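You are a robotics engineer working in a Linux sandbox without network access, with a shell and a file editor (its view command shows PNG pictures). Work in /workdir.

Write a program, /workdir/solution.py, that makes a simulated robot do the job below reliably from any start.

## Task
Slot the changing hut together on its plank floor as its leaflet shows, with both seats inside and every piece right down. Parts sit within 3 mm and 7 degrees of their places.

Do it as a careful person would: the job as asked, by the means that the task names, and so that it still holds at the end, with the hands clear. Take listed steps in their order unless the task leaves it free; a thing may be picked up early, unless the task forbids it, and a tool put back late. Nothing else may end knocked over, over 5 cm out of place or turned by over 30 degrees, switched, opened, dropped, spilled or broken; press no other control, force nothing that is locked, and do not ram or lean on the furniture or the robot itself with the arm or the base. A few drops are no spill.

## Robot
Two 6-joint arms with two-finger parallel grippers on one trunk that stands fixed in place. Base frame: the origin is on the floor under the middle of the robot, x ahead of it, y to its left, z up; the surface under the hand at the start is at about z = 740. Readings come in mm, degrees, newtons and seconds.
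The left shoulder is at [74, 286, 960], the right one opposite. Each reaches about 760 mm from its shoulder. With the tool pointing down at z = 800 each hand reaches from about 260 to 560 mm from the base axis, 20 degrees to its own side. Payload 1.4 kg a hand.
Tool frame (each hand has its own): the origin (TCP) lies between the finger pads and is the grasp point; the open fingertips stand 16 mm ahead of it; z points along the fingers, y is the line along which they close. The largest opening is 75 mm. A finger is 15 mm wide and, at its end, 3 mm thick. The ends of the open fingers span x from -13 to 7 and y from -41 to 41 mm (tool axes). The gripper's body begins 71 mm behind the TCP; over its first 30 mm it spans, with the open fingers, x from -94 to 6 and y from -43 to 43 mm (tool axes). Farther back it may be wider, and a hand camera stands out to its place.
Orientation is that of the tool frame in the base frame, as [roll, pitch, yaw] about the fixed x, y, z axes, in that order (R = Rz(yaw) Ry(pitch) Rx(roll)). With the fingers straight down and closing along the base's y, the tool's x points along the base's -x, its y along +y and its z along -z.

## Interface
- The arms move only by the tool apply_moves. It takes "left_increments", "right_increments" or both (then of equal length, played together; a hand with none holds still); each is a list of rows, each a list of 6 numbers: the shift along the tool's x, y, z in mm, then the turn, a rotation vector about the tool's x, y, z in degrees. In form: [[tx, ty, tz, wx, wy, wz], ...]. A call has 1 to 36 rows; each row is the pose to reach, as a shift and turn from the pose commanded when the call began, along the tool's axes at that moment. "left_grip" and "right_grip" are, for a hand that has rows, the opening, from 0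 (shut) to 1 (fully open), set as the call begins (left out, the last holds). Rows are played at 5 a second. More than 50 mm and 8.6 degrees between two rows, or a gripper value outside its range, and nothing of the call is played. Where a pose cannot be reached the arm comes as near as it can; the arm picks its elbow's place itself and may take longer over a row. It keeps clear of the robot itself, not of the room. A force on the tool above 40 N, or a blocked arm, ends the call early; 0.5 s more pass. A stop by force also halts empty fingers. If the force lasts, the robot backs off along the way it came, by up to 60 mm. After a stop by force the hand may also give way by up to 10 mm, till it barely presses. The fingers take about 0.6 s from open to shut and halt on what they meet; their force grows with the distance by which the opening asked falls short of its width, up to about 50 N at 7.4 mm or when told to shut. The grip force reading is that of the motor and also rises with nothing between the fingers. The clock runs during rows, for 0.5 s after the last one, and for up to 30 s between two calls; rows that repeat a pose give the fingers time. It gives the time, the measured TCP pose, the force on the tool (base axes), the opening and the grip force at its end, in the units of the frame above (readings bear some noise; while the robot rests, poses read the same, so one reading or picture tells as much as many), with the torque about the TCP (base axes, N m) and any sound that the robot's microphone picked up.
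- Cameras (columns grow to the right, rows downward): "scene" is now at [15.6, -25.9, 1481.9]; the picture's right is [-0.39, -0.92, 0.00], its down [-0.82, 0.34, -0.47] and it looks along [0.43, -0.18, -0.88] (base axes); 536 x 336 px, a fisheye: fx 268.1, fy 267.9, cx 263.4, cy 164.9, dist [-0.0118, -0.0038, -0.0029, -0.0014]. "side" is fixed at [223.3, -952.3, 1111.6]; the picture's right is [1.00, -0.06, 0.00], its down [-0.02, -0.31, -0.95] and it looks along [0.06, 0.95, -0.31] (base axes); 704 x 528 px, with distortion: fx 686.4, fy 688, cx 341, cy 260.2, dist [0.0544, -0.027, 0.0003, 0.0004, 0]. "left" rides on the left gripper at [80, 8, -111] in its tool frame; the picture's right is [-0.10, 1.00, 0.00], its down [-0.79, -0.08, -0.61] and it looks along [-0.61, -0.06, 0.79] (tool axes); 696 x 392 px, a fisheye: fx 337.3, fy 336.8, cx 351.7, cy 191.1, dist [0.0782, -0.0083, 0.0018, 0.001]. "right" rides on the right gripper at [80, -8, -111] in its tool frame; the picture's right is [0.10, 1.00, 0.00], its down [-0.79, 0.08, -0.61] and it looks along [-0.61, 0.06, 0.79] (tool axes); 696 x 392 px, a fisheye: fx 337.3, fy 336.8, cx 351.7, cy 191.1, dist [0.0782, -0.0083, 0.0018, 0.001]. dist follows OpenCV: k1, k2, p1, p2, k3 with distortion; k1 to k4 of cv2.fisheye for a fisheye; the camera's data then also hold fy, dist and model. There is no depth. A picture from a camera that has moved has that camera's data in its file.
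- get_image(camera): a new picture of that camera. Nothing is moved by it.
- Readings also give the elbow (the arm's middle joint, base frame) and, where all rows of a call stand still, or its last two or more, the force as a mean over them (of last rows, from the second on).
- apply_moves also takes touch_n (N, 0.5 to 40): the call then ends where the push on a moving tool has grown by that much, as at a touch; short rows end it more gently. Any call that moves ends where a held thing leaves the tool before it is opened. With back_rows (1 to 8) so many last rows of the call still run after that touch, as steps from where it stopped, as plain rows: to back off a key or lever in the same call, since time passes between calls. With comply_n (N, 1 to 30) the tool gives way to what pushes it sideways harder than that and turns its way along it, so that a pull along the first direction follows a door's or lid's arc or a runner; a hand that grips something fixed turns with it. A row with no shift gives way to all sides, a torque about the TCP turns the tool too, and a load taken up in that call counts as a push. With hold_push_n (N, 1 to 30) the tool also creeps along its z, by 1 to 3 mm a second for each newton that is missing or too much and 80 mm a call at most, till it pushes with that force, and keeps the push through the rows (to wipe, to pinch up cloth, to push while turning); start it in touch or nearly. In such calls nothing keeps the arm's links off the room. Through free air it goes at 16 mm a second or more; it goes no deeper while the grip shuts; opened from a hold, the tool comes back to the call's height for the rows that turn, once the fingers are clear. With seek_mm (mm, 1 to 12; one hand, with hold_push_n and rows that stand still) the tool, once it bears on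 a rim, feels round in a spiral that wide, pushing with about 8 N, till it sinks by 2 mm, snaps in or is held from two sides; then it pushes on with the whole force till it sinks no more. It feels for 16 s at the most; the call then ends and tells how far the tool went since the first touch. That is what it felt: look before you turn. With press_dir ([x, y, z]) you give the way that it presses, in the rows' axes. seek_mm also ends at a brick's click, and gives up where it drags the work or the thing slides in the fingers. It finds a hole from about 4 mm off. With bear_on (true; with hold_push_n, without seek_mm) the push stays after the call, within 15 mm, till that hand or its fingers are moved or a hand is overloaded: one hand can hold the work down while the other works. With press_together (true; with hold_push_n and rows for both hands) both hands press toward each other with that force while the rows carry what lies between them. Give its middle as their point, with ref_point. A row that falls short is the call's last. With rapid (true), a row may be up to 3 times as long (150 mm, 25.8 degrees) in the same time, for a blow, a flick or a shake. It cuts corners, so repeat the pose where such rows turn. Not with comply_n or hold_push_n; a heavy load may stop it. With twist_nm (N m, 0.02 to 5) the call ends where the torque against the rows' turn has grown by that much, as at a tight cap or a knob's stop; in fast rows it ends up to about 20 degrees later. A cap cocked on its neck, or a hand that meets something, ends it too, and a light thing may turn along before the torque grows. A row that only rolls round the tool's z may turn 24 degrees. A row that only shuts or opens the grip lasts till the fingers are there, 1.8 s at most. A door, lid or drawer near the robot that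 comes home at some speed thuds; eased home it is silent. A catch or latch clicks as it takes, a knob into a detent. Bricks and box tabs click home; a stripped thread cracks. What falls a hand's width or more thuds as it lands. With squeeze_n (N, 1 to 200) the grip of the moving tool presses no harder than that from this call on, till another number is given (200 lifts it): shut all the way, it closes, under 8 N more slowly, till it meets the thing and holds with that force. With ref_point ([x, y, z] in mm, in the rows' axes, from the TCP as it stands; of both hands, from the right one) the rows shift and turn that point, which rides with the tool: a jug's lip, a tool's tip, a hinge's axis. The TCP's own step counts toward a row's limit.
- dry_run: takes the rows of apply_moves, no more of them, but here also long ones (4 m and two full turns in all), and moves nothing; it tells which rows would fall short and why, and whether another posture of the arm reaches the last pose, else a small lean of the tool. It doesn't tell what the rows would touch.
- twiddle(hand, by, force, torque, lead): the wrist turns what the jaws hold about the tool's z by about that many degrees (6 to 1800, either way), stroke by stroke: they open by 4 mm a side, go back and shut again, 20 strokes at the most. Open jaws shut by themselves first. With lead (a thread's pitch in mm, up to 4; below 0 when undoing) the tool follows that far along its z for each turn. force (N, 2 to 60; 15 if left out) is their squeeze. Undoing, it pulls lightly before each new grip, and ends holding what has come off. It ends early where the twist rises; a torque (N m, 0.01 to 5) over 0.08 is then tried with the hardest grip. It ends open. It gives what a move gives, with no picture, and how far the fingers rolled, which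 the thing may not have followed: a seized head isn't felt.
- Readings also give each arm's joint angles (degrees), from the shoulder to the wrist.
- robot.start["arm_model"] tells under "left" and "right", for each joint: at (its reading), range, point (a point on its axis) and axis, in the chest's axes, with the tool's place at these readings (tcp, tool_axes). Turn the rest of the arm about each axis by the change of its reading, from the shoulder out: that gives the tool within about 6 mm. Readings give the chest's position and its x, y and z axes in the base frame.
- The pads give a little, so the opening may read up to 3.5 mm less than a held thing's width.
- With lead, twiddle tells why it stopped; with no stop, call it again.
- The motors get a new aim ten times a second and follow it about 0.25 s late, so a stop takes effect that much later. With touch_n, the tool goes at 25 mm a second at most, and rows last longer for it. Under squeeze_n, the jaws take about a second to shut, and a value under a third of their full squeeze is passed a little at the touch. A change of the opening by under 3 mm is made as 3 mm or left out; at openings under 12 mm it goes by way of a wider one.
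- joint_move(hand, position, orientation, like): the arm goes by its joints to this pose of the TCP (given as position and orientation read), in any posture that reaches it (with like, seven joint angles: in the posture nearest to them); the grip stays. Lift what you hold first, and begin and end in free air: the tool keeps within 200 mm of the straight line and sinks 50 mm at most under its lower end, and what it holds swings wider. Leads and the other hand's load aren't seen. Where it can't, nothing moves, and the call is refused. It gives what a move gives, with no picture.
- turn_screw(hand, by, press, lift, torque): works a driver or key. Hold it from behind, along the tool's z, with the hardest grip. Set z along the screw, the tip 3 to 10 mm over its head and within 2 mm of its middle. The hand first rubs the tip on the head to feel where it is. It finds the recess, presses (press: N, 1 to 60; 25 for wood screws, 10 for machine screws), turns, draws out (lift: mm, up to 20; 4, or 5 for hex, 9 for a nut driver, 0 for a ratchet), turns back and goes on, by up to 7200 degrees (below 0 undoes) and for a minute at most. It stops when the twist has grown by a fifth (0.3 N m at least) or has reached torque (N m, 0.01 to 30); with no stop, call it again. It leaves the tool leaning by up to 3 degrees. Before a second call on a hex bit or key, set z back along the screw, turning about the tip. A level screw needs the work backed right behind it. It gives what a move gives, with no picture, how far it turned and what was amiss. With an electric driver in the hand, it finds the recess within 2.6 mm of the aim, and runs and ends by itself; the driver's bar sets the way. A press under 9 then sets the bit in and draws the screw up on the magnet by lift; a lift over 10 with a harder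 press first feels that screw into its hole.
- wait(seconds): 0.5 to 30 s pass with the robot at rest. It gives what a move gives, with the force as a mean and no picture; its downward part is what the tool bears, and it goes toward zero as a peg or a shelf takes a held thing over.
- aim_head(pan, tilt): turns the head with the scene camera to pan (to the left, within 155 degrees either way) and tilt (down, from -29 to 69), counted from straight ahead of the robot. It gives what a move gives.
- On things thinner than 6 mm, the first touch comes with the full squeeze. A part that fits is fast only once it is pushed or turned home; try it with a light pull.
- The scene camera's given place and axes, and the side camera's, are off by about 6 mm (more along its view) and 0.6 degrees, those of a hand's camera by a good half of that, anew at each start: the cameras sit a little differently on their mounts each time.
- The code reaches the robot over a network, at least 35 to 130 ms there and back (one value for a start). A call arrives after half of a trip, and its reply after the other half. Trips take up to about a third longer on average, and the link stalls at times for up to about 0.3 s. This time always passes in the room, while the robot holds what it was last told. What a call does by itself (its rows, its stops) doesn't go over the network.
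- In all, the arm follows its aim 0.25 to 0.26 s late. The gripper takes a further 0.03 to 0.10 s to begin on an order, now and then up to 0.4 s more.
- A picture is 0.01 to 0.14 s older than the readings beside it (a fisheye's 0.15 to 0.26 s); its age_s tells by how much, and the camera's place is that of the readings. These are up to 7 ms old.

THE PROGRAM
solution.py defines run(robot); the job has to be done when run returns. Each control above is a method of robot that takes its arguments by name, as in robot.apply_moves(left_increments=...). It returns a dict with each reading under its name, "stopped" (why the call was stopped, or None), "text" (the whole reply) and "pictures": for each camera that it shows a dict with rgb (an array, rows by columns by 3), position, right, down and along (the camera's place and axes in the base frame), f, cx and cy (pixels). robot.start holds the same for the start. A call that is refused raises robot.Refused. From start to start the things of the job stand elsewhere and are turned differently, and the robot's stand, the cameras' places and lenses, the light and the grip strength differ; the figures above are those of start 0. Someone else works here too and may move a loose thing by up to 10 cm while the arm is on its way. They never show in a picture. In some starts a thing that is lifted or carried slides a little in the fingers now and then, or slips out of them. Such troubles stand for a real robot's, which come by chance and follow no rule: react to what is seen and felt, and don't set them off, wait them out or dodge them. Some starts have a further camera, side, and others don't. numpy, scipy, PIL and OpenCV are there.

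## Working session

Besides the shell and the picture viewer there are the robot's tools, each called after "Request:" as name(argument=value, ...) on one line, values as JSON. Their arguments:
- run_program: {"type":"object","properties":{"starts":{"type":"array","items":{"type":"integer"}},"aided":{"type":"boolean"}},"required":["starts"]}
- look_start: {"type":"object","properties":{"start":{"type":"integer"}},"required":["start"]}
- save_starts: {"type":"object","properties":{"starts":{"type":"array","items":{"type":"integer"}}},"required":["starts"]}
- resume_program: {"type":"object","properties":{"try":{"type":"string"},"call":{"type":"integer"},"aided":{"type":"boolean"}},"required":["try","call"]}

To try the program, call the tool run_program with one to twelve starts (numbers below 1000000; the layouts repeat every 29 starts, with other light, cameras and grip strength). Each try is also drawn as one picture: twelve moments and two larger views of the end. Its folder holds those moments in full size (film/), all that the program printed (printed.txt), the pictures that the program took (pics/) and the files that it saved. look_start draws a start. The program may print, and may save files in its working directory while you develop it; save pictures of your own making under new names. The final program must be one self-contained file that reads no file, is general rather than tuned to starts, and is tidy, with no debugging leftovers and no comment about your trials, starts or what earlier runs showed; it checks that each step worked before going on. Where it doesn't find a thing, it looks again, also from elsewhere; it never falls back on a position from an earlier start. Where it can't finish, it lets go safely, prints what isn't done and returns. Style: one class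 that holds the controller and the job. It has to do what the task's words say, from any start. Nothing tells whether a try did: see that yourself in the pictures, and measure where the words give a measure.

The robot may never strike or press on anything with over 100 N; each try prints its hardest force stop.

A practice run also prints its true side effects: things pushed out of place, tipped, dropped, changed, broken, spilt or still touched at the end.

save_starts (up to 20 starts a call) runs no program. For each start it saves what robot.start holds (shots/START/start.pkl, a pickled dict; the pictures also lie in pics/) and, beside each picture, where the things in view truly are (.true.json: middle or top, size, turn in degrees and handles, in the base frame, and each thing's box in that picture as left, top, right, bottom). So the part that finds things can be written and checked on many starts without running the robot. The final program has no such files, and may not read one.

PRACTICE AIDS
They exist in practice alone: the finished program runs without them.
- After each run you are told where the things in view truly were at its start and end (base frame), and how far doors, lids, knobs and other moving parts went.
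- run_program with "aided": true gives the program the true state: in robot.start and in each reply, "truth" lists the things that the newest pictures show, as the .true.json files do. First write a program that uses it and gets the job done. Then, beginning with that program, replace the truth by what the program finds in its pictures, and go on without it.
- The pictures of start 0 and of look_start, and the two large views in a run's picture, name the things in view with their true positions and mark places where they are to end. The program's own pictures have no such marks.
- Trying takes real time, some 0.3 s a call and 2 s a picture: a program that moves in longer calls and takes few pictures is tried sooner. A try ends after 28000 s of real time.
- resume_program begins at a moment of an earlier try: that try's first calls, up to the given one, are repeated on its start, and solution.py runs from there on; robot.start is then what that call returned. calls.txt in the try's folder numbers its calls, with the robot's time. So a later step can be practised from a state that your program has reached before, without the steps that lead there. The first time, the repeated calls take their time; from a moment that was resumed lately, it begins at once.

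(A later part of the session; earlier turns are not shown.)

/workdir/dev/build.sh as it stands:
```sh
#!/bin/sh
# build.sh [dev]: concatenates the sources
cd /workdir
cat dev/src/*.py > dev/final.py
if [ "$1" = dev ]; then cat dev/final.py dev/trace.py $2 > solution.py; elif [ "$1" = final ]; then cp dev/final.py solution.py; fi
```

```bash
cd /workdir; cat dev/trace.py dev/mock.py dev/sum.py
```

```text
# ---- development tracing
import time as _time, pickle as _pickle, copy as _copy, traceback as _tb
np.set_printoptions(precision=1, suppress=True, linewidth=200, floatmode="fixed")
_T = Record(f=None, log=[], t=0, t0=_time.time(), truth=None, pics=[], depth=0)
def _say(*a):
    print(f"[{_T.t:5.0f}|{_time.time()-_T.t0:4.0f}]", *a, file=_T.f, flush=True)
class _Robot:
    def __init__(s, r): s.r = r; s.start = r.start; s.Refused = r.Refused; s.n = 0
    def __getattr__(s, name):
        def call(**k):
            r = getattr(s.r, name)(**k); s.n += 1
            _T.t = r.get("time", _T.t)
            if r.get("truth"): _T.truth = r["truth"]
            if name == "get_image":
                p = r["pictures"][k["camera"]]
                _T.pics.append(({a: b for a, b in p.items() if a != "rgb"}, cv2.imencode(".png", p["rgb"])[1] if not hasattr(s.r, "mock") else cv2.imencode(".jpg", p["rgb"])[1]))
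            else:
                _T.last = r
                _T.log.append(dict(kind="call", n=s.n, name=name, args=k, r={a: b for a, b in r.items() if a not in ("pictures", "truth", "text")}))
                if r.get("stopped") or "out of reach" in r["text"] or "sound" in r["text"]:
                    _say("  !!", s.n, r.get("stopped"), [x for x in r["text"].split("\n") if "reach" in x or "sound" in x])
            return r
        return call
_AK = ("angles", "aim", "gap", "errors", "doubt", "rest_error", "seen", "mount", "hold", "tool")
def _state(b):
    return dict(base=b.base, parts=[(p.pose, p.loose, p.seen, [g.copy() for g in p.goals]) for p in b.parts],
                arms=[dict({k: getattr(a, k) for k in _AK}, part=[i for i, p in enumerate(b.parts) if p is a.part]) for a in b.arms])
def _wrap(name, after=None, before=None):
    f = getattr(HutBuilder, name)
    def g(self, *a, **k):
        x = before(self, *a, **k) if before else None
        r = f(self, *a, **k)
        if after: after(self, r, x, *a, **k)
        return r
    setattr(HutBuilder, name, g)
def _ang(T):
    yaw, p, r = Rotation.from_matrix(T[:3, :3] @ np.diag([-1, 1, -1])).as_euler("ZYX", degrees=True)
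    return f"{T[:3,3]} y{yaw:.0f} p{-p:.0f} r{r:.0f}"
def _b_look(b, arms, part=None, spread=None, improve=True):
    _T.log.append(dict(kind="look", n=b.robot.n, pic=len(_T.pics), state=_state(b), arms=[a.name for a in arms], spread=spread, improve=improve,
                       part=[i for i, p in enumerate(b.parts) if p is part]))
    _T.scores = []
    return [a.tool for a in arms], part and part.pose, [a.hold for a in arms], len(_T.log) - 1
def _a_look(b, views, x, arms, part=None, spread=None, improve=True):
    s = f"  look#{x[3]} c{b.robot.n} " + " ".join(f"{a.name[0]}{'' if v.found else '?'} {sc} {six(inv(t) @ a.tool)}" for a, v, t, sc in zip(arms, views, x[0], _T.scores))
    if part:
        s += f" | {part.score:.2f}/{part.count}"
        held = [(a, h) for a, h in zip(arms, x[2]) if a.part is part]
        s += f" inhand {six(held[0][0].hold @ inv(held[0][1]))}" if held else f" moved {six(inv(x[1]) @ part.pose)}"
        if getattr(_T, "move", None): s += f" togoal {six(inv(_T.move.goal) @ part.pose)}"
    _say(s)
_wrap("look", _a_look, _b_look)
_wrap("find_hand", lambda b, r, x, *a: _T.scores.append(f"{b.board.score:.2f}/{b.board.count},{b.floor.score:.2f}/{b.floor.count}" + (f",R{b.parts[-2].score:.2f}/{b.parts[-2].count}" if b.parts[-2].weight >= 1 else "")))
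def _a_plan(b, m, x, part):
    _T.move = m
    _say(f"PLAN c{b.robot.n} {part.name} {m.arm.name} final={any(m.goal is g for g in part.goals)} cost {m.grip.cost:.1f} w{m.grip.width} from {_ang(part.pose @ m.grip.pose)} to {_ang(m.goal @ m.grip.pose)} ({_time.time()-x:.1f}s)")
_wrap("plan", _a_plan, lambda *a: _time.time())
_wrap("way_to_watch", lambda b, r, x, m: _say("  vantage", r and _ang(b.posture(b.other(m.arm), r[-1]).tool), f"({_time.time()-x:.1f}s)"), lambda *a: _time.time())
_wrap("route", lambda b, r, x, arm, q, *o: o or _say(f"  route {arm.name} ->", _ang(b.posture(arm, q).tool), r and f"top {max(b.posture(arm, a).tool[2,3] for a in r):.0f}", f"({_time.time()-x:.1f}s)"), lambda *a: _time.time())
def _a_move(tag):
    def f(b, r, x, arm, *a):
        s = f"    {tag} c{b.robot.n} e{arm.angles[2]:.0f} off {difference(b.posture(arm, arm.aim).tool, arm.tool)[:3]} F {np.array(_T.last[arm.name + '_wrist_force'])}"
        if arm.part: s += f" togoal {six(inv(_T.move.goal) @ arm.part.pose)}"
        _say(s)
    return f
_wrap("shake", _a_move("shake"))
_wrap("glide", _a_move("glide"))
_wrap("fingers", lambda b, r, x, arm, gap, **k: gap == 0 and _say(f"  shut c{b.robot.n} gap {arm.gap}"))
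_wrap("find_board", lambda b, r, x: _say("floor", six(inv(b.base))))
_wrap("find_camera", lambda b, r, x, arm: _say("mount", arm.name, r, arm.mount[:3, 3]))
_wrap("spot", lambda b, r, x, part, arm, view: _say("  spot", part.name, part.seen and six(part.pose)))
_wrap("put", None, lambda b, m: setattr(_T, "move", m))
_wrap("find", None, lambda b, part: _say("FIND", part.name))
_wrap("opening", lambda b, r, x, *a: _say("    opening", r))
def _dev_build(b):
    install = b.install
    def go(part):
        t = _T.t
        if b.sits(part) or hasattr(part, 'hopeless'): return
        try: install(part); _say("DONE", part.name, round(_T.t - t), "floor", six(b.floor.pose))
        except Trouble as e:
            _say("FAILED", part.name); print("FAILED", part.name)
            part.hopeless = True
            if any(a.part for a in b.arms): raise
    b.install = go
    b.build()
_print, _last = print, [None]
def print(*a, **k):
    if k or a != _last[0]: _print(*a, **k)
    if not k and str(a[0]).startswith("The ") and ": " in a[0]: _say("TROUBLE", a[0])
    if not k: _last[0] = a
def run(robot):
    _T.f = open("trace.txt", "w")
    b = HutBuilder(_Robot(robot))
    try:
        (globals().get("dev_run") or _dev_build)(b)
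    finally:
        import resource; _say("END rss", resource.getrusage(resource.RUSAGE_SELF).ru_maxrss // 1024)
        _pickle.dump(dict(log=_T.log, pics=_T.pics, start={k: v for k, v in robot.start.items()}, end=_state(b)), open("log.pkl", "wb"))
# mock.py N [Fx Fy]: runs the program against a simple stand-in for the simulator
import sys,os,json,glob,pickle
os.environ['OMP_NUM_THREADS']='1';os.environ['OPENBLAS_NUM_THREADS']='1'
n=int(sys.argv[1])
W={};exec(open('/workdir/dev/final.py').read(),W)
exec(open('/workdir/dev/final.py').read()+open('/workdir/dev/trace.py').read())
cv2.setNumThreads(1)
def layout(n):
    T={}
    for f in glob.glob(f'/workdir/shots/{n}/pics/*.true.json'):
        for t in list(json.load(open(f)).values())[0] if 'things' not in json.load(open(f)) else json.load(open(f))['things']: T[(t['name'],tuple(t['centre']))]=t
    d=list(T.values()); F=None
    for t in d:
        if t['name']=='plank floor': F=np.array(t['centre'][:2])
    for t in d:
        if F is None and t['name']=='hut work board': F=np.array(t['centre'][:2])+(20,0)
        if F is None and t['name']=='doorway wall': F=np.array(t['centre'][:2])+(-68,245)
    loose=[]
    for t in d:
        if t['name'] in('cabin seat','cabin roof'):
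            c=np.array(t['centre'])-(*F,762); h=14 if 'seat' in t['name'] else 30.5
            loose.append((t['name'][6:],flat(*c,t['yaw'])@frame(turn=(t['tilt'],0,0))@frame((0,0,-h))))
    return F,loose
class Mock:
    mock=True
    class Refused(Exception): pass
    def __init__(s,n):
        s.start=pickle.load(open(f'/workdir/shots/{n}/start.pkl','rb')); s.rng=np.random.default_rng(n)
        F,loose=layout(n)
        if len(sys.argv)>3: F=np.array([float(x) for x in sys.argv[2:4]])
        s.w=w=W['HutBuilder'](s); s.k=k=W['HutBuilder'](s); s.t=0
        w.base=w.beam.pose=flat(-F[0],-F[1],-762); k.base=np.eye(4)
        for a in k.arms: a.low=a.low-(3,3,14,2,3,3); a.high=a.high+(3,3,3,2,3,3); a.cmd=k.posture(a,a.angles).read
        for a in w.arms:
            a.errors[:6]=s.rng.normal(0,1.2,6); a.errors[6:12]=(0,.1,.1,.3,.3,0); a.mount=a.mount@frame(s.rng.normal(0,2.5,3),s.rng.normal(0,.2,3)); w.update(a)
        for p in w.parts:
            if p.pose is None:
                i=[i for i,l in enumerate(loose) if l[0]==p.name]
                p.pose=loose.pop(i[0])[1] if i else flat(-38,-245,-16,90) if p.name=='roof' else flat(-150,-120,-16,30)
                if p.name=='seat': p.pose=raised(p.pose,w.ground(*p.pose[:2,3])-apply(p.pose,p.skin)[:,2].min())
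        s.homes=[(p.name.split()[-1],q) for p in w.steps for q in p.goals[:1]+([p.pose] if not p.loose else [])]
        s.head=(0,69); s.worst={}
    def reply(s,stopped=None,text=''):
        r=dict(stopped=stopped,text=text,time=s.t,pictures={})
        for a,b in zip(s.k.arms,s.w.arms):
            T=s.k.posture(a,b.angles).read; q=np.zeros(7); q[JOINTS]=b.angles
            r.update({a.name+'_position':T[:3,3].round(1),a.name+'_orientation':Rotation.from_matrix(T[:3,:3]).as_euler('xyz',degrees=True).round(1),a.name+'_joint angles':q.round(1),a.name+'_finger_gap':b.gap,a.name+'_wrist_force':[0,0,0]})
        return r
    def aim_head(s,pan,tilt): s.head=(pan,tilt); return s.reply()
    def wait(s,seconds): return s.reply()
    def joint_move(s,**k): raise s.Refused("no")
    def apply_moves(s,**kw):
        w=s.w; text=''
        for a,b in zip(s.k.arms,w.arms):
            rows=kw.get(a.name+'_increments')
            if rows is None: continue
            assert 1<=len(rows)<=36
            g=kw.get(a.name+'_grip')
            if g is not None:
                assert 0<=g<=1
                b.gap=75*g
                if b.part and g>0:
                    p=b.part; b.part=None
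                    near=[q for nm,q in s.homes if nm==p.name.split()[-1] and norm((q[:3,3]-p.pose[:3,3])*(1,1,.4))<4]
                    if near: p.pose=min((near[0]@flat(0,0,0,t) for t in(0,180)),key=lambda q:norm(difference(q,p.pose)))
                    else:
                        yaw=np.degrees(np.arctan2(p.pose[1,0],p.pose[0,0])); lie=max(p.lies or [SAME],key=lambda l:l[2,:3]@p.pose[2,:3])
                        print('  mock: free release',p.name,six(p.pose)); p.pose=flat(*p.pose[:2,3],w.ground(*p.pose[:2,3]),yaw)@lie
                if g==0:
                    for p in w.steps:
                        P=apply(inv(b.tool)@p.pose,p.skin); m=(P[:,2]<16)&(P[:,2]>-30)&(P[:,0]<6)&(P[:,0]>P[:,2]-22)&(np.abs(P[:,1])<b.was/2+1)
                        if m.sum()>2:
                            h=inv(b.tool)@p.pose; j=np.abs(h[1,:3]).argmax(); y=h[:3,j]*np.sign(h[1,j])
                            h=frame(turn=np.degrees(np.cross(y,(0,1,0))))@h; P=apply(h,p.skin); y0=(P[:,1].max()+P[:,1].min())/2 if p.name!='roof' else h[1,3]
                            b.hold=frame((0,-y0,0))@h; b.part=p; b.gap=(np.ptp(P[:,1]) if p.name!='roof' else 14)-.7
                b.was=b.gap
            c0=a.cmd; prev=np.eye(4)
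            o=w.other(b); solids=[x for i,x in enumerate(w.obstacles(b.part)) if i not in(4,5)]+[x.shape.planes@inv(x.pose) for x in w.hand(o.tool,o.gap)]
            for i,r in enumerate(rows):
                D=frame(r[:3],r[3:]); d=difference(prev,D); prev=D
                if norm(d[:3])>50 or norm(d[3:])>8.6: raise s.Refused(str(d))
                a.cmd=c0@D; a.angles,miss=s.k.solve(a,a.cmd,a.angles)
                if norm(miss)>2: text='hand out of reach'; print('  mock: out of reach',a.angles,miss)
                if i%2==0 and len(rows)>3 and not (b.part and norm(b.part.pose[:2,3]-_T.move.goal[:2,3])<25):
                    po=w.posture(b,a.angles); pts=apply(po.tool,np.vstack([x+(0,sd*b.gap/2,0) for sd,x in w.finger_skin.items()]+[w.palm_skin]))
                    if b.part and rows and norm(d[:3])>12: pts=np.vstack([pts,apply(po.tool@b.hold,b.part.skin)])
                    ds=w.distance(pts,solids)
                    if ds.min()<-1.4: _say('  mock: HIT',a.name,round(ds.min(),1),pts[ds.argmin()],b.part and b.part.name)
            b.angles=a.angles+s.rng.normal(0,.04,6); w.update(b)
            if b.part:
                p=b.part; near=[q for nm,q in s.homes if nm==p.name.split()[-1] and norm((q[:3,3]-p.pose[:3,3])*(1,1,.2))<3]
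                dz=near[0][2,3]-p.pose[2,3] if near else w.ground(*p.pose[:2,3])-apply(p.pose,p.skin)[:,2].min() if p.lies else 0
                if dz>0: b.angles=w.solve(b,raised(b.tool,dz),b.angles)[0]; w.update(b)
            s.t+=.2*len(rows)+.6
        return s.reply(None,text)
    def get_image(s,camera):
        w=s.w; P=dict(s.start['pictures'][camera])
        if camera=='scene':
            given=frame((15,0,1471),(0,0,s.head[0]))@frame(turn=(0,s.head[1],0))@np.array([[0,0,1,0],[-1,0,0,0],[0,-1,0,0],[0,0,0,1.]])
            pose=w.base@given@frame((3,-4,5),(.4,-.4,.3))
        else:
            b=w.arms[camera=='right']; pose=b.tool@b.mount; given=inv(w.base)@pose
        P.update(position=given[:3,3],right=given[:3,0],down=given[:3,1],along=given[:3,2])
        things=[w.board,w.beam]+w.parts+[x for a in w.arms for x in w.hand(a.tool,a.gap)]
        im=w.render(w.lens_of(camera,P),pose,[(x.shape,x.pose) for x in things])[0]
        P['rgb']=np.clip(cv2.GaussianBlur(im.astype('f4'),(0,0),.8)*.85+s.rng.normal(0,2,im.shape),0,255).astype('u1'); s.t+=.1
        return dict(pictures={camera:P},text='')
if __name__=='__main__':
    d='/tmp/mock/'+'_'.join(sys.argv[1:]); os.makedirs(d,exist_ok=True); os.chdir(d)
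    m=Mock(n); run(m)
    print(sys.argv[1:],'sim',round(m.t),'real',round(_time.time()-_T.t0),'pics',len(_T.pics),[p.name for p in m.w.steps if min(norm(q.goals[0][:3,3]-p.pose[:3,3]) for q in m.w.steps if q.name==p.name)>1])
# sum.py NNN: one line per piece for each run of a batch
import sys,glob,re
for d in sorted(glob.glob(f'/workdir/runs/{sys.argv[1]}_start*')):
    if len(sys.argv)>2 and d.split('start')[1] not in sys.argv[2:]: continue
    out=[];cur='';last=None
    for l in open(d+'/trace.txt'):
        t=l[l.index(']')+1:].strip()
        if t.startswith('PLAN'): w=t.split(); cur+=' '+('r' if ' right ' in t else 'l')+('' if 'final=True' in t else '*'); name=w[2]
        elif t.startswith('shake') and 'togoal' in t: cur+='s'
        elif t.startswith('TROUBLE'):
            m=t.split(': ',1)[1][-22:]
            cur+='!' if m==last else f'[{m}]'; last=m
        elif t.startswith(('DONE','FAILED')):
            cur=re.sub(r'( [lr]\*?s*!)\1+',r'\1..',cur)
            out.append(('' if t[0]=='D' else 'FAIL ')+t.split()[1][:5]+cur); cur='';last=None
    print(d.split('/')[-1],'|'.join(out),'|',cur[:80])
```

```bash
cd /workdir; dev/build.sh dev; (timeout 500 python3 dev/mock.py 25 2>&1 | tail -15) & (timeout 500 python3 dev/mock.py 9 2>&1 | tail -15); wait
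```

```text
The hut is built.
['25'] sim 644 real 155 pics 107 []
  mock: free release seat [-45.6  -0.2   1.7   4.4  15.9 149.4]
The hut is built.
['9'] sim 699 real 167 pics 114 []
```

```bash
cd /workdir; cat > dev/mockall.sh <<'E'
#!/bin/sh
# mockall.sh N...: mock runs, two at a time
cd /workdir
echo "$@" | tr ' ' '\n' | xargs -P2 -I{} sh -c 'timeout 900 python3 dev/mock.py {} > /tmp/mock_{}.out 2>&1'
for n in "$@"; do echo "$n: $(grep -v 'free release' /tmp/mock_$n.out | tail -4 | tr '\n' ' ' | cut -c1-330) hits $(grep -c HIT /tmp/mock/$n/trace.txt)"; done
E
chmod +x dev/mockall.sh; dev/mockall.sh 0 1 3 4 7 8
```

```text
0: The hut is built. ['0'] sim 658 real 146 pics 107 []  hits 4
1: The hut is built. ['1'] sim 657 real 177 pics 109 []  hits 3
3: The hut is built. ['3'] sim 651 real 175 pics 107 []  hits 2
4: The hut is built. ['4'] sim 652 real 145 pics 107 []  hits 4
7: The hut is built. ['7'] sim 676 real 150 pics 111 []  hits 2
8:   File "/workdir/dev/mock.py", line 68, in apply_moves     ~~~~~^^^^^^^^^^^^^^^^^^^^^^^^^^^^^^^^^^^^^^^^^^^   File "<string>", line 1592, in print ValueError: The truth value of an array with more than one element is ambiguous. Use a.any() or a.all()  hits 3
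```

```bash
cd /workdir; grep -h -B1 HIT /tmp/mock/{0,1,3,4,7,8}/trace.txt | cut -c1-200 | head -50
```

```text
[  570| 128]   look#240 c281 r 1.00/439,0.99/167 [ 0.0 -0.0  0.0  0.0 -0.0 -0.0] | 1.00/238 moved [-0.2 -0.1 -0.1 -0.0 -0.0 -0.0] togoal [-245.9   68.0  -81.9   -0.0   -0.1    0.0]
[  570| 128]   mock: HIT right -5.2 [ -18.1 -244.7   23.4] None
[  570| 128]   mock: HIT right -6.9 [ -18.3 -244.7   21.3] None
--
[  610| 136]   look#259 c303 r 1.00/419,0.00/0,R0.00/0 [-0.0 -0.0  0.0 -0.0 -0.0  0.0] | 1.00/43 moved [-0.0  0.0 -0.0  0.0  0.0  0.0] togoal [-289.2  -85.1 -128.5    6.3   -0.0 -179.9]
[  610| 136]   mock: HIT right -1.5 [-80.0 288.1  -5.5] None
[  610| 136]   mock: HIT right -3.8 [-78.2 287.3  -7.8] None
--
[  548| 157]   look#238 c279 r 0.96/210,0.00/0 [-0.1 -0.2  0.1 -0.1  0.0 -0.0] | 1.00/204 moved [-0.2 -0.0 -0.2 -0.1  0.0  0.1] togoal [ 359.7  -57.1  -82.0   -0.0    0.1 -175.9]
[  548| 157]   mock: HIT right -5.5 [  -9.6 -354.8   25.4] None
[  548| 157]   mock: HIT right -11.4 [  -9.1 -364.4   17.1] None
[  548| 157]   mock: HIT right -12.4 [  -9.1 -366.1   15.7] None
--
[  555| 158]   look#240 c281 r 1.00/347,0.99/77 [-0.0  0.1 -0.1  0.0  0.0 -0.0] | 1.00/199 moved [-0.1 -0.0 -0.1 -0.0  0.0 -0.0] togoal [-245.8   68.0  -82.0   -0.0   -0.0    0.0]
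[  555| 158]   mock: HIT right -8.1 [ -19.2 -232.4   20.4] None
[  555| 158]   mock: HIT right -4.0 [ -17.0 -231.1   24.1] None
--
[  459| 112]   look#198 c233 r 1.00/582,0.00/0 [-0.2 -0.1  0.0 -0.0 -0.0  0.0] | 1.00/64 moved [-0.0  0.0 -0.0  0.1  0.0  0.1] togoal [252.0  51.9  -2.0   0.1   0.0   0.1]
[  459| 112]   mock: HIT right -1.7 [-122.1  171.1   -5.7] None
[  459| 112]   mock: HIT right -2.1 [-119.6  173.8   -6.1] None
--
[  559| 128]   look#238 c279 r 1.00/476,0.99/143 [ 0.1 -0.1 -0.1 -0.0 -0.0  0.0] | 1.00/244 moved [-0.4 -0.1 -0.1 -0.0 -0.1 -0.0] togoal [-260.8   58.9  -81.9   -0.0   -0.1   -4.0]
[  559| 128]   mock: HIT right -5.9 [ -10.1 -262.7   23.4] None
[  559| 128]   mock: HIT right -7.5 [ -10.2 -262.7   21.2] None
--
[  587| 135]   look#253 c294 r 1.00/468,1.00/174 [ 0.0  0.0 -0.1  0.0  0.0 -0.0] | 1.00/255 moved [-0.3 -0.1 -0.1 -0.0 -0.1 -0.0] togoal [-245.9   67.9  -81.9   -0.0   -0.1    0.0]
[  587| 135]   mock: HIT right -6.1 [ -19.3 -247.3   23.5] None
[  587| 135]   mock: HIT right -7.6 [ -19.4 -247.2   21.4] None
--
[   71|  37]   look#32 c39 r 1.00/314,0.00/0 [ 0.3 -0.4 -0.1  0.0  0.1 -0.0] | 1.00/96 moved [-0.0 -0.2  0.1 -0.0 -0.1 -0.1] togoal [-268.1   -2.1 -273.9    0.1 -135.5   11.8]
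[   71|  38]   mock: HIT right -1.6 [-125.6 -398.7   -7.3] None
[   71|  38]   mock: HIT right -3.5 [-127.9 -398.8  -18.4] None
[   71|  38]   mock: HIT right -2.7 [-126.7 -395.8  -17.2] None
```

```bash
cd /workdir; sed -i 's/    if k or a != _last\[0\]: _print(\*a, \*\*k)/    if k or str(a) != _last[0]: _print(*a, **k)/; s/    if not k: _last\[0\] = a/    if not k: _last[0] = str(a)/' dev/trace.py; grep -h PLAN /tmp/mock/0/trace.txt | cut -c1-170; echo; grep -h PLAN /tmp/mock/4/trace.txt | cut -c1-170; echo;  grep -h -B8 -A3 'HIT' /tmp/mock/4/trace.txt | head -14 | cut -c1-200; cat /tmp/mock/8/trace.txt | cut -c1-200 | tail -32
```

```text
[   28|  18] PLAN c14 seat right final=True cost 0.7 w20 from [-131.0  -71.1   15.3] y42 p0 r0 to [50.0 35.0 20.0] y-90 p-0 r0 (0.6s)
[   71|  31] PLAN c36 seat right final=True cost 2.7 w46 from [-145.0 -274.9   16.4] y0 p0 r-0 to [ 50.0 -35.0  21.0] y-0 p0 r0 (3.1s)
[  114|  39] PLAN c58 gable right final=True cost 0.0 w3 from [ 60.0 170.0  88.0] y0 p10 r0 to [ 30.0 -70.0  90.0] y0 p10 r-0 (0.1s)
[  158|  48] PLAN c80 gable right final=True cost 1.3 w3 from [ 60.0 220.0  88.0] y0 p30 r0 to [30.0 -0.0 90.0] y-0 p30 r0 (0.2s)
[  203|  56] PLAN c102 gable left final=True cost 0.7 w3 from [ 60.0 270.0  88.0] y0 p20 r0 to [30.0 70.0 90.0] y0 p20 r-0 (0.1s)
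[  250|  66] PLAN c125 plain wall right final=True cost 2.0 w3 from [ 115.0 -265.0   60.0] y-90 p10 r0 to [ 70.0 -20.0  73.0] y-90 p10 r-0 (3.1s)
[  312|  79] PLAN c155 doorway wall right final=True cost 2.0 w3 from [  68.0 -225.0   60.0] y90 p10 r0 to [-10.0  20.0  73.0] y90 p10 r0 (2.7s)
[  374|  92] PLAN c185 purple door left final=True cost 3.0 w3 from [-62.0 220.0  46.0] y180 p-20 r0 to [-38.0 -53.0  48.0] y-180 p-20 r0 (1.4s)
[  428| 101] PLAN c210 pink door left final=True cost 2.5 w3 from [-71.0 170.0  53.0] y0 p20 r0 to [-47.0  53.0  55.0] y-0 p20 r0 (1.1s)
[  473| 109] PLAN c233 fence left final=True cost 1.3 w3 from [-135.0  180.0   22.0] y-90 p30 r0 to [-83.1 -72.0  24.0] y-90 p30 r-0 (0.2s)
[  513| 118] PLAN c255 fence left final=True cost 0.0 w3 from [-135.0  270.0   22.0] y-90 p10 r0 to [-83.1  72.0  24.0] y-90 p10 r0 (0.1s)
[  557| 126] PLAN c277 roof right final=True cost 0.0 w14 from [ -38.1 -245.0   45.2] y90 p10 r0 to [ 29.9   0.7 127.0] y90 p10 r-0 (0.0s)
[  605| 135] PLAN c300 flag right final=True cost 0.7 w6 from [-55.0 292.7  23.4] y90 p6 r0 to [ 30.0   0.7 152.0] y-90 p10 r-0 (0.7s)

[   25|  22] PLAN c14 seat right final=True cost 3.0 w46 from [-169.5 -164.1   16.1] y-19 p-5 r-0 to [50.5 35.0 21.0] y0 p-5 r-0 (3.3s)
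[   63|  34] PLAN c36 seat right final=True cost 4.5 w46 from [-165.2 -260.3   20.9] y13 p-15 r0 to [ 52.9 -35.0  25.6] y-0 p-15 r-0 (3.9s)
[  104|  42] PLAN c58 gable right final=True cost 1.3 w3 from [ 60.0 170.0  88.0] y0 p30 r0 to [ 30.0 -70.0  90.0] y-0 p30 r0 (0.2s)
[  149|  50] PLAN c80 gable left final=True cost 1.3 w3 from [ 60.0 220.0  88.0] y0 p30 r0 to [30.0 -0.0 90.0] y-0 p30 r0 (0.2s)
[  193|  57] PLAN c103 gable left final=True cost 0.0 w3 from [ 60.0 270.0  88.0] y0 p10 r0 to [30.0 70.0 90.0] y0 p10 r0 (0.0s)
[  234|  67] PLAN c125 plain wall right final=True cost 2.0 w3 from [ 115.0 -225.0   60.0] y90 p10 r0 to [70.0 20.0 73.0] y90 p10 r-0 (3.3s)
[  295|  82] PLAN c155 doorway wall right final=True cost 2.0 w3 from [  68.0 -225.0   60.0] y90 p10 r0 to [-10.0  20.0  73.0] y90 p10 r-0 (2.0s)
[  355|  93] PLAN c184 purple door left final=True cost 2.5 w3 from [-71.0 220.0  53.0] y0 p20 r0 to [-47.0 -53.0  55.0] y-0 p20 r0 (1.1s)
[  403| 103] PLAN c207 pink door left final=True cost 2.5 w3 from [-71.0 170.0  53.0] y0 p20 r0 to [-47.0  52.9  55.0] y0 p20 r0 (1.3s)
[  446| 111] PLAN c229 fence right final=True cost 0.0 w3 from [-135.0  180.0   22.0] y90 p10 r0 to [-83.2 -72.1  24.0] y90 p10 r-0 (0.1s)
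[  495| 119] PLAN c252 fence left final=True cost 0.0 w3 from [-135.0  270.0   22.0] y-90 p10 r0 to [-83.1  71.9  24.0] y-90 p10 r-0 (0.1s)
[  546| 127] PLAN c275 roof right final=True cost 0.0 w14 from [ -29.1 -259.9   45.1] y86 p10 r-0 to [ 29.9   0.5 127.0] y90 p10 r-0 (0.0s)
[  594| 135] PLAN c298 flag left final=True cost 0.0 w6 from [-55.0 292.7  23.4] y90 p16 r0 to [ 29.9   0.7 152.1] y-90 p20 r-0 (0.6s)

[  439| 109]     glide c226 e94 off [ 0.1 -0.3  0.4] F [0 0 0]
[  439| 111]   look#193 c228 r 1.00/131,0.99/169 [-0.0 -0.0  0.1  0.0  0.0 -0.0] l 1.00/437,1.00/989 [-0.0 -0.1 -0.0  0.0 -0.0 -0.0] | 1.00/117 moved [-0.1 -0.5 -0.1  0.1 -0.1  0.0] togoal [ 0.0  0.1 
[  446| 111] DONE pink door 43 floor [-0.1 -0.1  0.0  0.0  0.0 -0.0]
[  446| 111] PLAN c229 fence right final=True cost 0.0 w3 from [-135.0  180.0   22.0] y90 p10 r0 to [-83.2 -72.1  24.0] y90 p10 r-0 (0.1s)
[  446| 111]     opening 37.0
[  447| 111]   route left -> [-93.7 522.2 270.2] y36 p23 r-2 top 270 (0.1s)
[  453| 111]   route right -> [-135.0  169.6   81.1] y90 p10 r-0 top 285 (0.1s)
[  459| 112]   look#198 c233 r 1.00/582,0.00/0 [-0.2 -0.1  0.0 -0.0 -0.0  0.0] | 1.00/64 moved [-0.0  0.0 -0.0  0.1  0.0  0.1] togoal [252.0  51.9  -2.0   0.1   0.0   0.1]
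[  459| 112]   mock: HIT right -1.7 [-122.1  171.1   -5.7] None
[  459| 112]   mock: HIT right -2.1 [-119.6  173.8   -6.1] None
[  462| 112]     glide c234 e87 off [ 0.2 -0.2 -0.2] F [0 0 0]
[  464| 112]   shut c235 gap 2.3000001951546185
[  467| 112]     glide c237 e85 off [0.2 0.4 0.6] F [0 0 0] togoal [252.5  51.2  26.6   0.0  -0.1   0.0]
--
[   71|  37]   look#32 c39 r 1.00/314,0.00/0 [ 0.3 -0.4 -0.1  0.0  0.1 -0.0] | 1.00/96 moved [-0.0 -0.2  0.1 -0.0 -0.1 -0.1] togoal [-268.1   -2.1 -273.9    0.1 -135.5   11.8]
[   71|  38]   mock: HIT right -1.6 [-125.6 -398.7   -7.3] None
[   71|  38]   mock: HIT right -3.5 [-127.9 -398.8  -18.4] None
[   71|  38]   mock: HIT right -2.7 [-126.7 -395.8  -17.2] None
[   74|  38]     glide c40 e152 off [ 0.5 -0.0  0.1] F [0 0 0]
[   75|  38]   shut c41 gap 45.3186719742102
[   78|  38]     glide c43 e149 off [0.5 0.1 0.0] F [0 0 0] togoal [-266.7  -30.3 -272.6   11.9 -135.7    7.0]
[   78|  38]   route right -> [-57.8  22.2  56.4] y-60 p0 r0 top 102 (0.2s)
[   85|  39]   vantage [ 68.8 209.9 145.8] y-80 p40 r0 (1.5s)
[   92|  41]   look#40 c48 l 1.00/162,0.99/242 [ 0.1  1.5 -0.6 -0.4 -0.3  0.1] r 1.00/294,1.00/1607 [ 0.1 -0.2  0.1  0.1  0.1 -0.0] | 0.99/108 inhand [-0.5 -0.0 -3.0  0.1  0.1 -0.1] togoal [  0.0 -31.
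[   94|  41]     glide c49 e83 off [ 0.1 -0.5 -0.7] F [0 0 0] togoal [ -0.3 -15.3   0.9  -0.0   0.1   0.1]
[  100|  41]     shake c50 e84 off [ 0.5 -0.5  5.0] F [0 0 0] togoal [ 0.1 -0.1 -0.7 -0.1  0.1  0.0]
[  100|  43]   look#43 c52 l 1.00/159,0.99/198 [-0.0 -0.0  0.0  0.0 -0.0  0.0] r 1.00/304,0.99/1707 [ 0.0 -0.0  0.1  0.0  0.0  0.0] | 1.00/105 inhand [ 0.1  0.0 -0.2 -0.0 -0.1 -0.0] togoal [ 0.2 -0.3 
[  101|  43]     opening 82.0
[  105|  43]     glide c55 e78 off [-0.2 -0.2 -0.2] F [0 0 0]
[  105|  44]   look#47 c57 l 1.00/174,0.99/230 [ 0.0  0.0 -0.0 -0.0  0.0  0.0] r 1.00/284,1.00/1711 [ 0.0  0.0 -0.1 -0.0  0.0 -0.1] | 1.00/106 moved [ 0.6 -0.1 -0.4  0.3  0.0  0.0] togoal [ 0.5 -0.0 -
[  111|  48] PLAN c58 seat left final=False cost 5.8 w46 from [-59.5  26.4  19.8] y-60 p30 r-0 to [-46.0  -1.8  35.2] y-120 p-43 r0 (3.4s)
[  111|  48]     opening 82.0
[  112|  48]   route right -> [ -81.7 -514.8  277.0] y-36 p24 r1 top 277 (0.1s)
[  118|  48]   route left -> [-74.2  52.3  71.9] y-60 p30 r-0 top 297 (0.1s)
[  123|  49]   look#52 c62 l 1.00/260,0.99/1316 [-1.0  0.2 -0.4 -0.0 -0.1  0.0] | 1.00/70 moved [ 0.0  0.1  0.1  0.6  0.0 -0.0] togoal [  1.3  -1.4   5.9 -65.3 -47.3  42.6]
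[  126|  49]     glide c63 e143 off [-0.2  0.1 -0.2] F [0 0 0]
[  127|  49]   shut c64 gap 45.30000054939223
[  130|  49]     glide c66 e145 off [ 0.0  0.0 -0.2] F [0 0 0] togoal [-10.7  -0.0  31.0 -65.3 -47.3  42.6]
[  130|  49]   route left -> [-46.0  -1.7  63.3] y-120 p-43 r-0 top 85 (0.1s)
[  136|  51]   vantage [106.2 -93.6 123.5] y105 p40 r-0 (1.5s)
[  143|  52]   look#60 c71 r 1.00/160,1.00/876 [-0.1 -0.0 -0.1  0.1 -0.0 -0.1] l 1.00/489,1.00/1816 [ 0.2  0.1  0.0 -0.0  0.2  0.0] | 0.99/94 inhand [ 0.4  0.0  0.0 -0.0 -0.7  0.0] togoal [ 0.1 -5.6 2
[  145|  52]     glide c72 e88 off [ 0.1  0.4 -0.2] F [0 0 0] togoal [-0.1 -2.9 15.5  0.0  0.0  0.0]
[  151|  52]     shake c73 e88 off [0.2 0.0 5.0] F [0 0 0] togoal [ 0.2  0.1 -0.0 -0.0 -0.0  0.0]
[  151|  54]   look#63 c75 r 1.00/174,1.00/781 [-0.0 -0.0 -0.0 -0.0  0.0 -0.0] l 1.00/448,0.99/2055 [-0.0 -0.0 -0.1  0.0 -0.0  0.0] | 1.00/96 inhand [-0.1 -0.0  0.1 -0.0 -0.0 -0.0] togoal [ 0.1  0.0 -
[  152|  54]     opening 82.0
[  159|  54] END rss 322
```

```bash
cd /workdir; dev/build.sh dev; cp -r dev/src dev/src_v4; pgrep -fa mock
```

```text
(no output)
```

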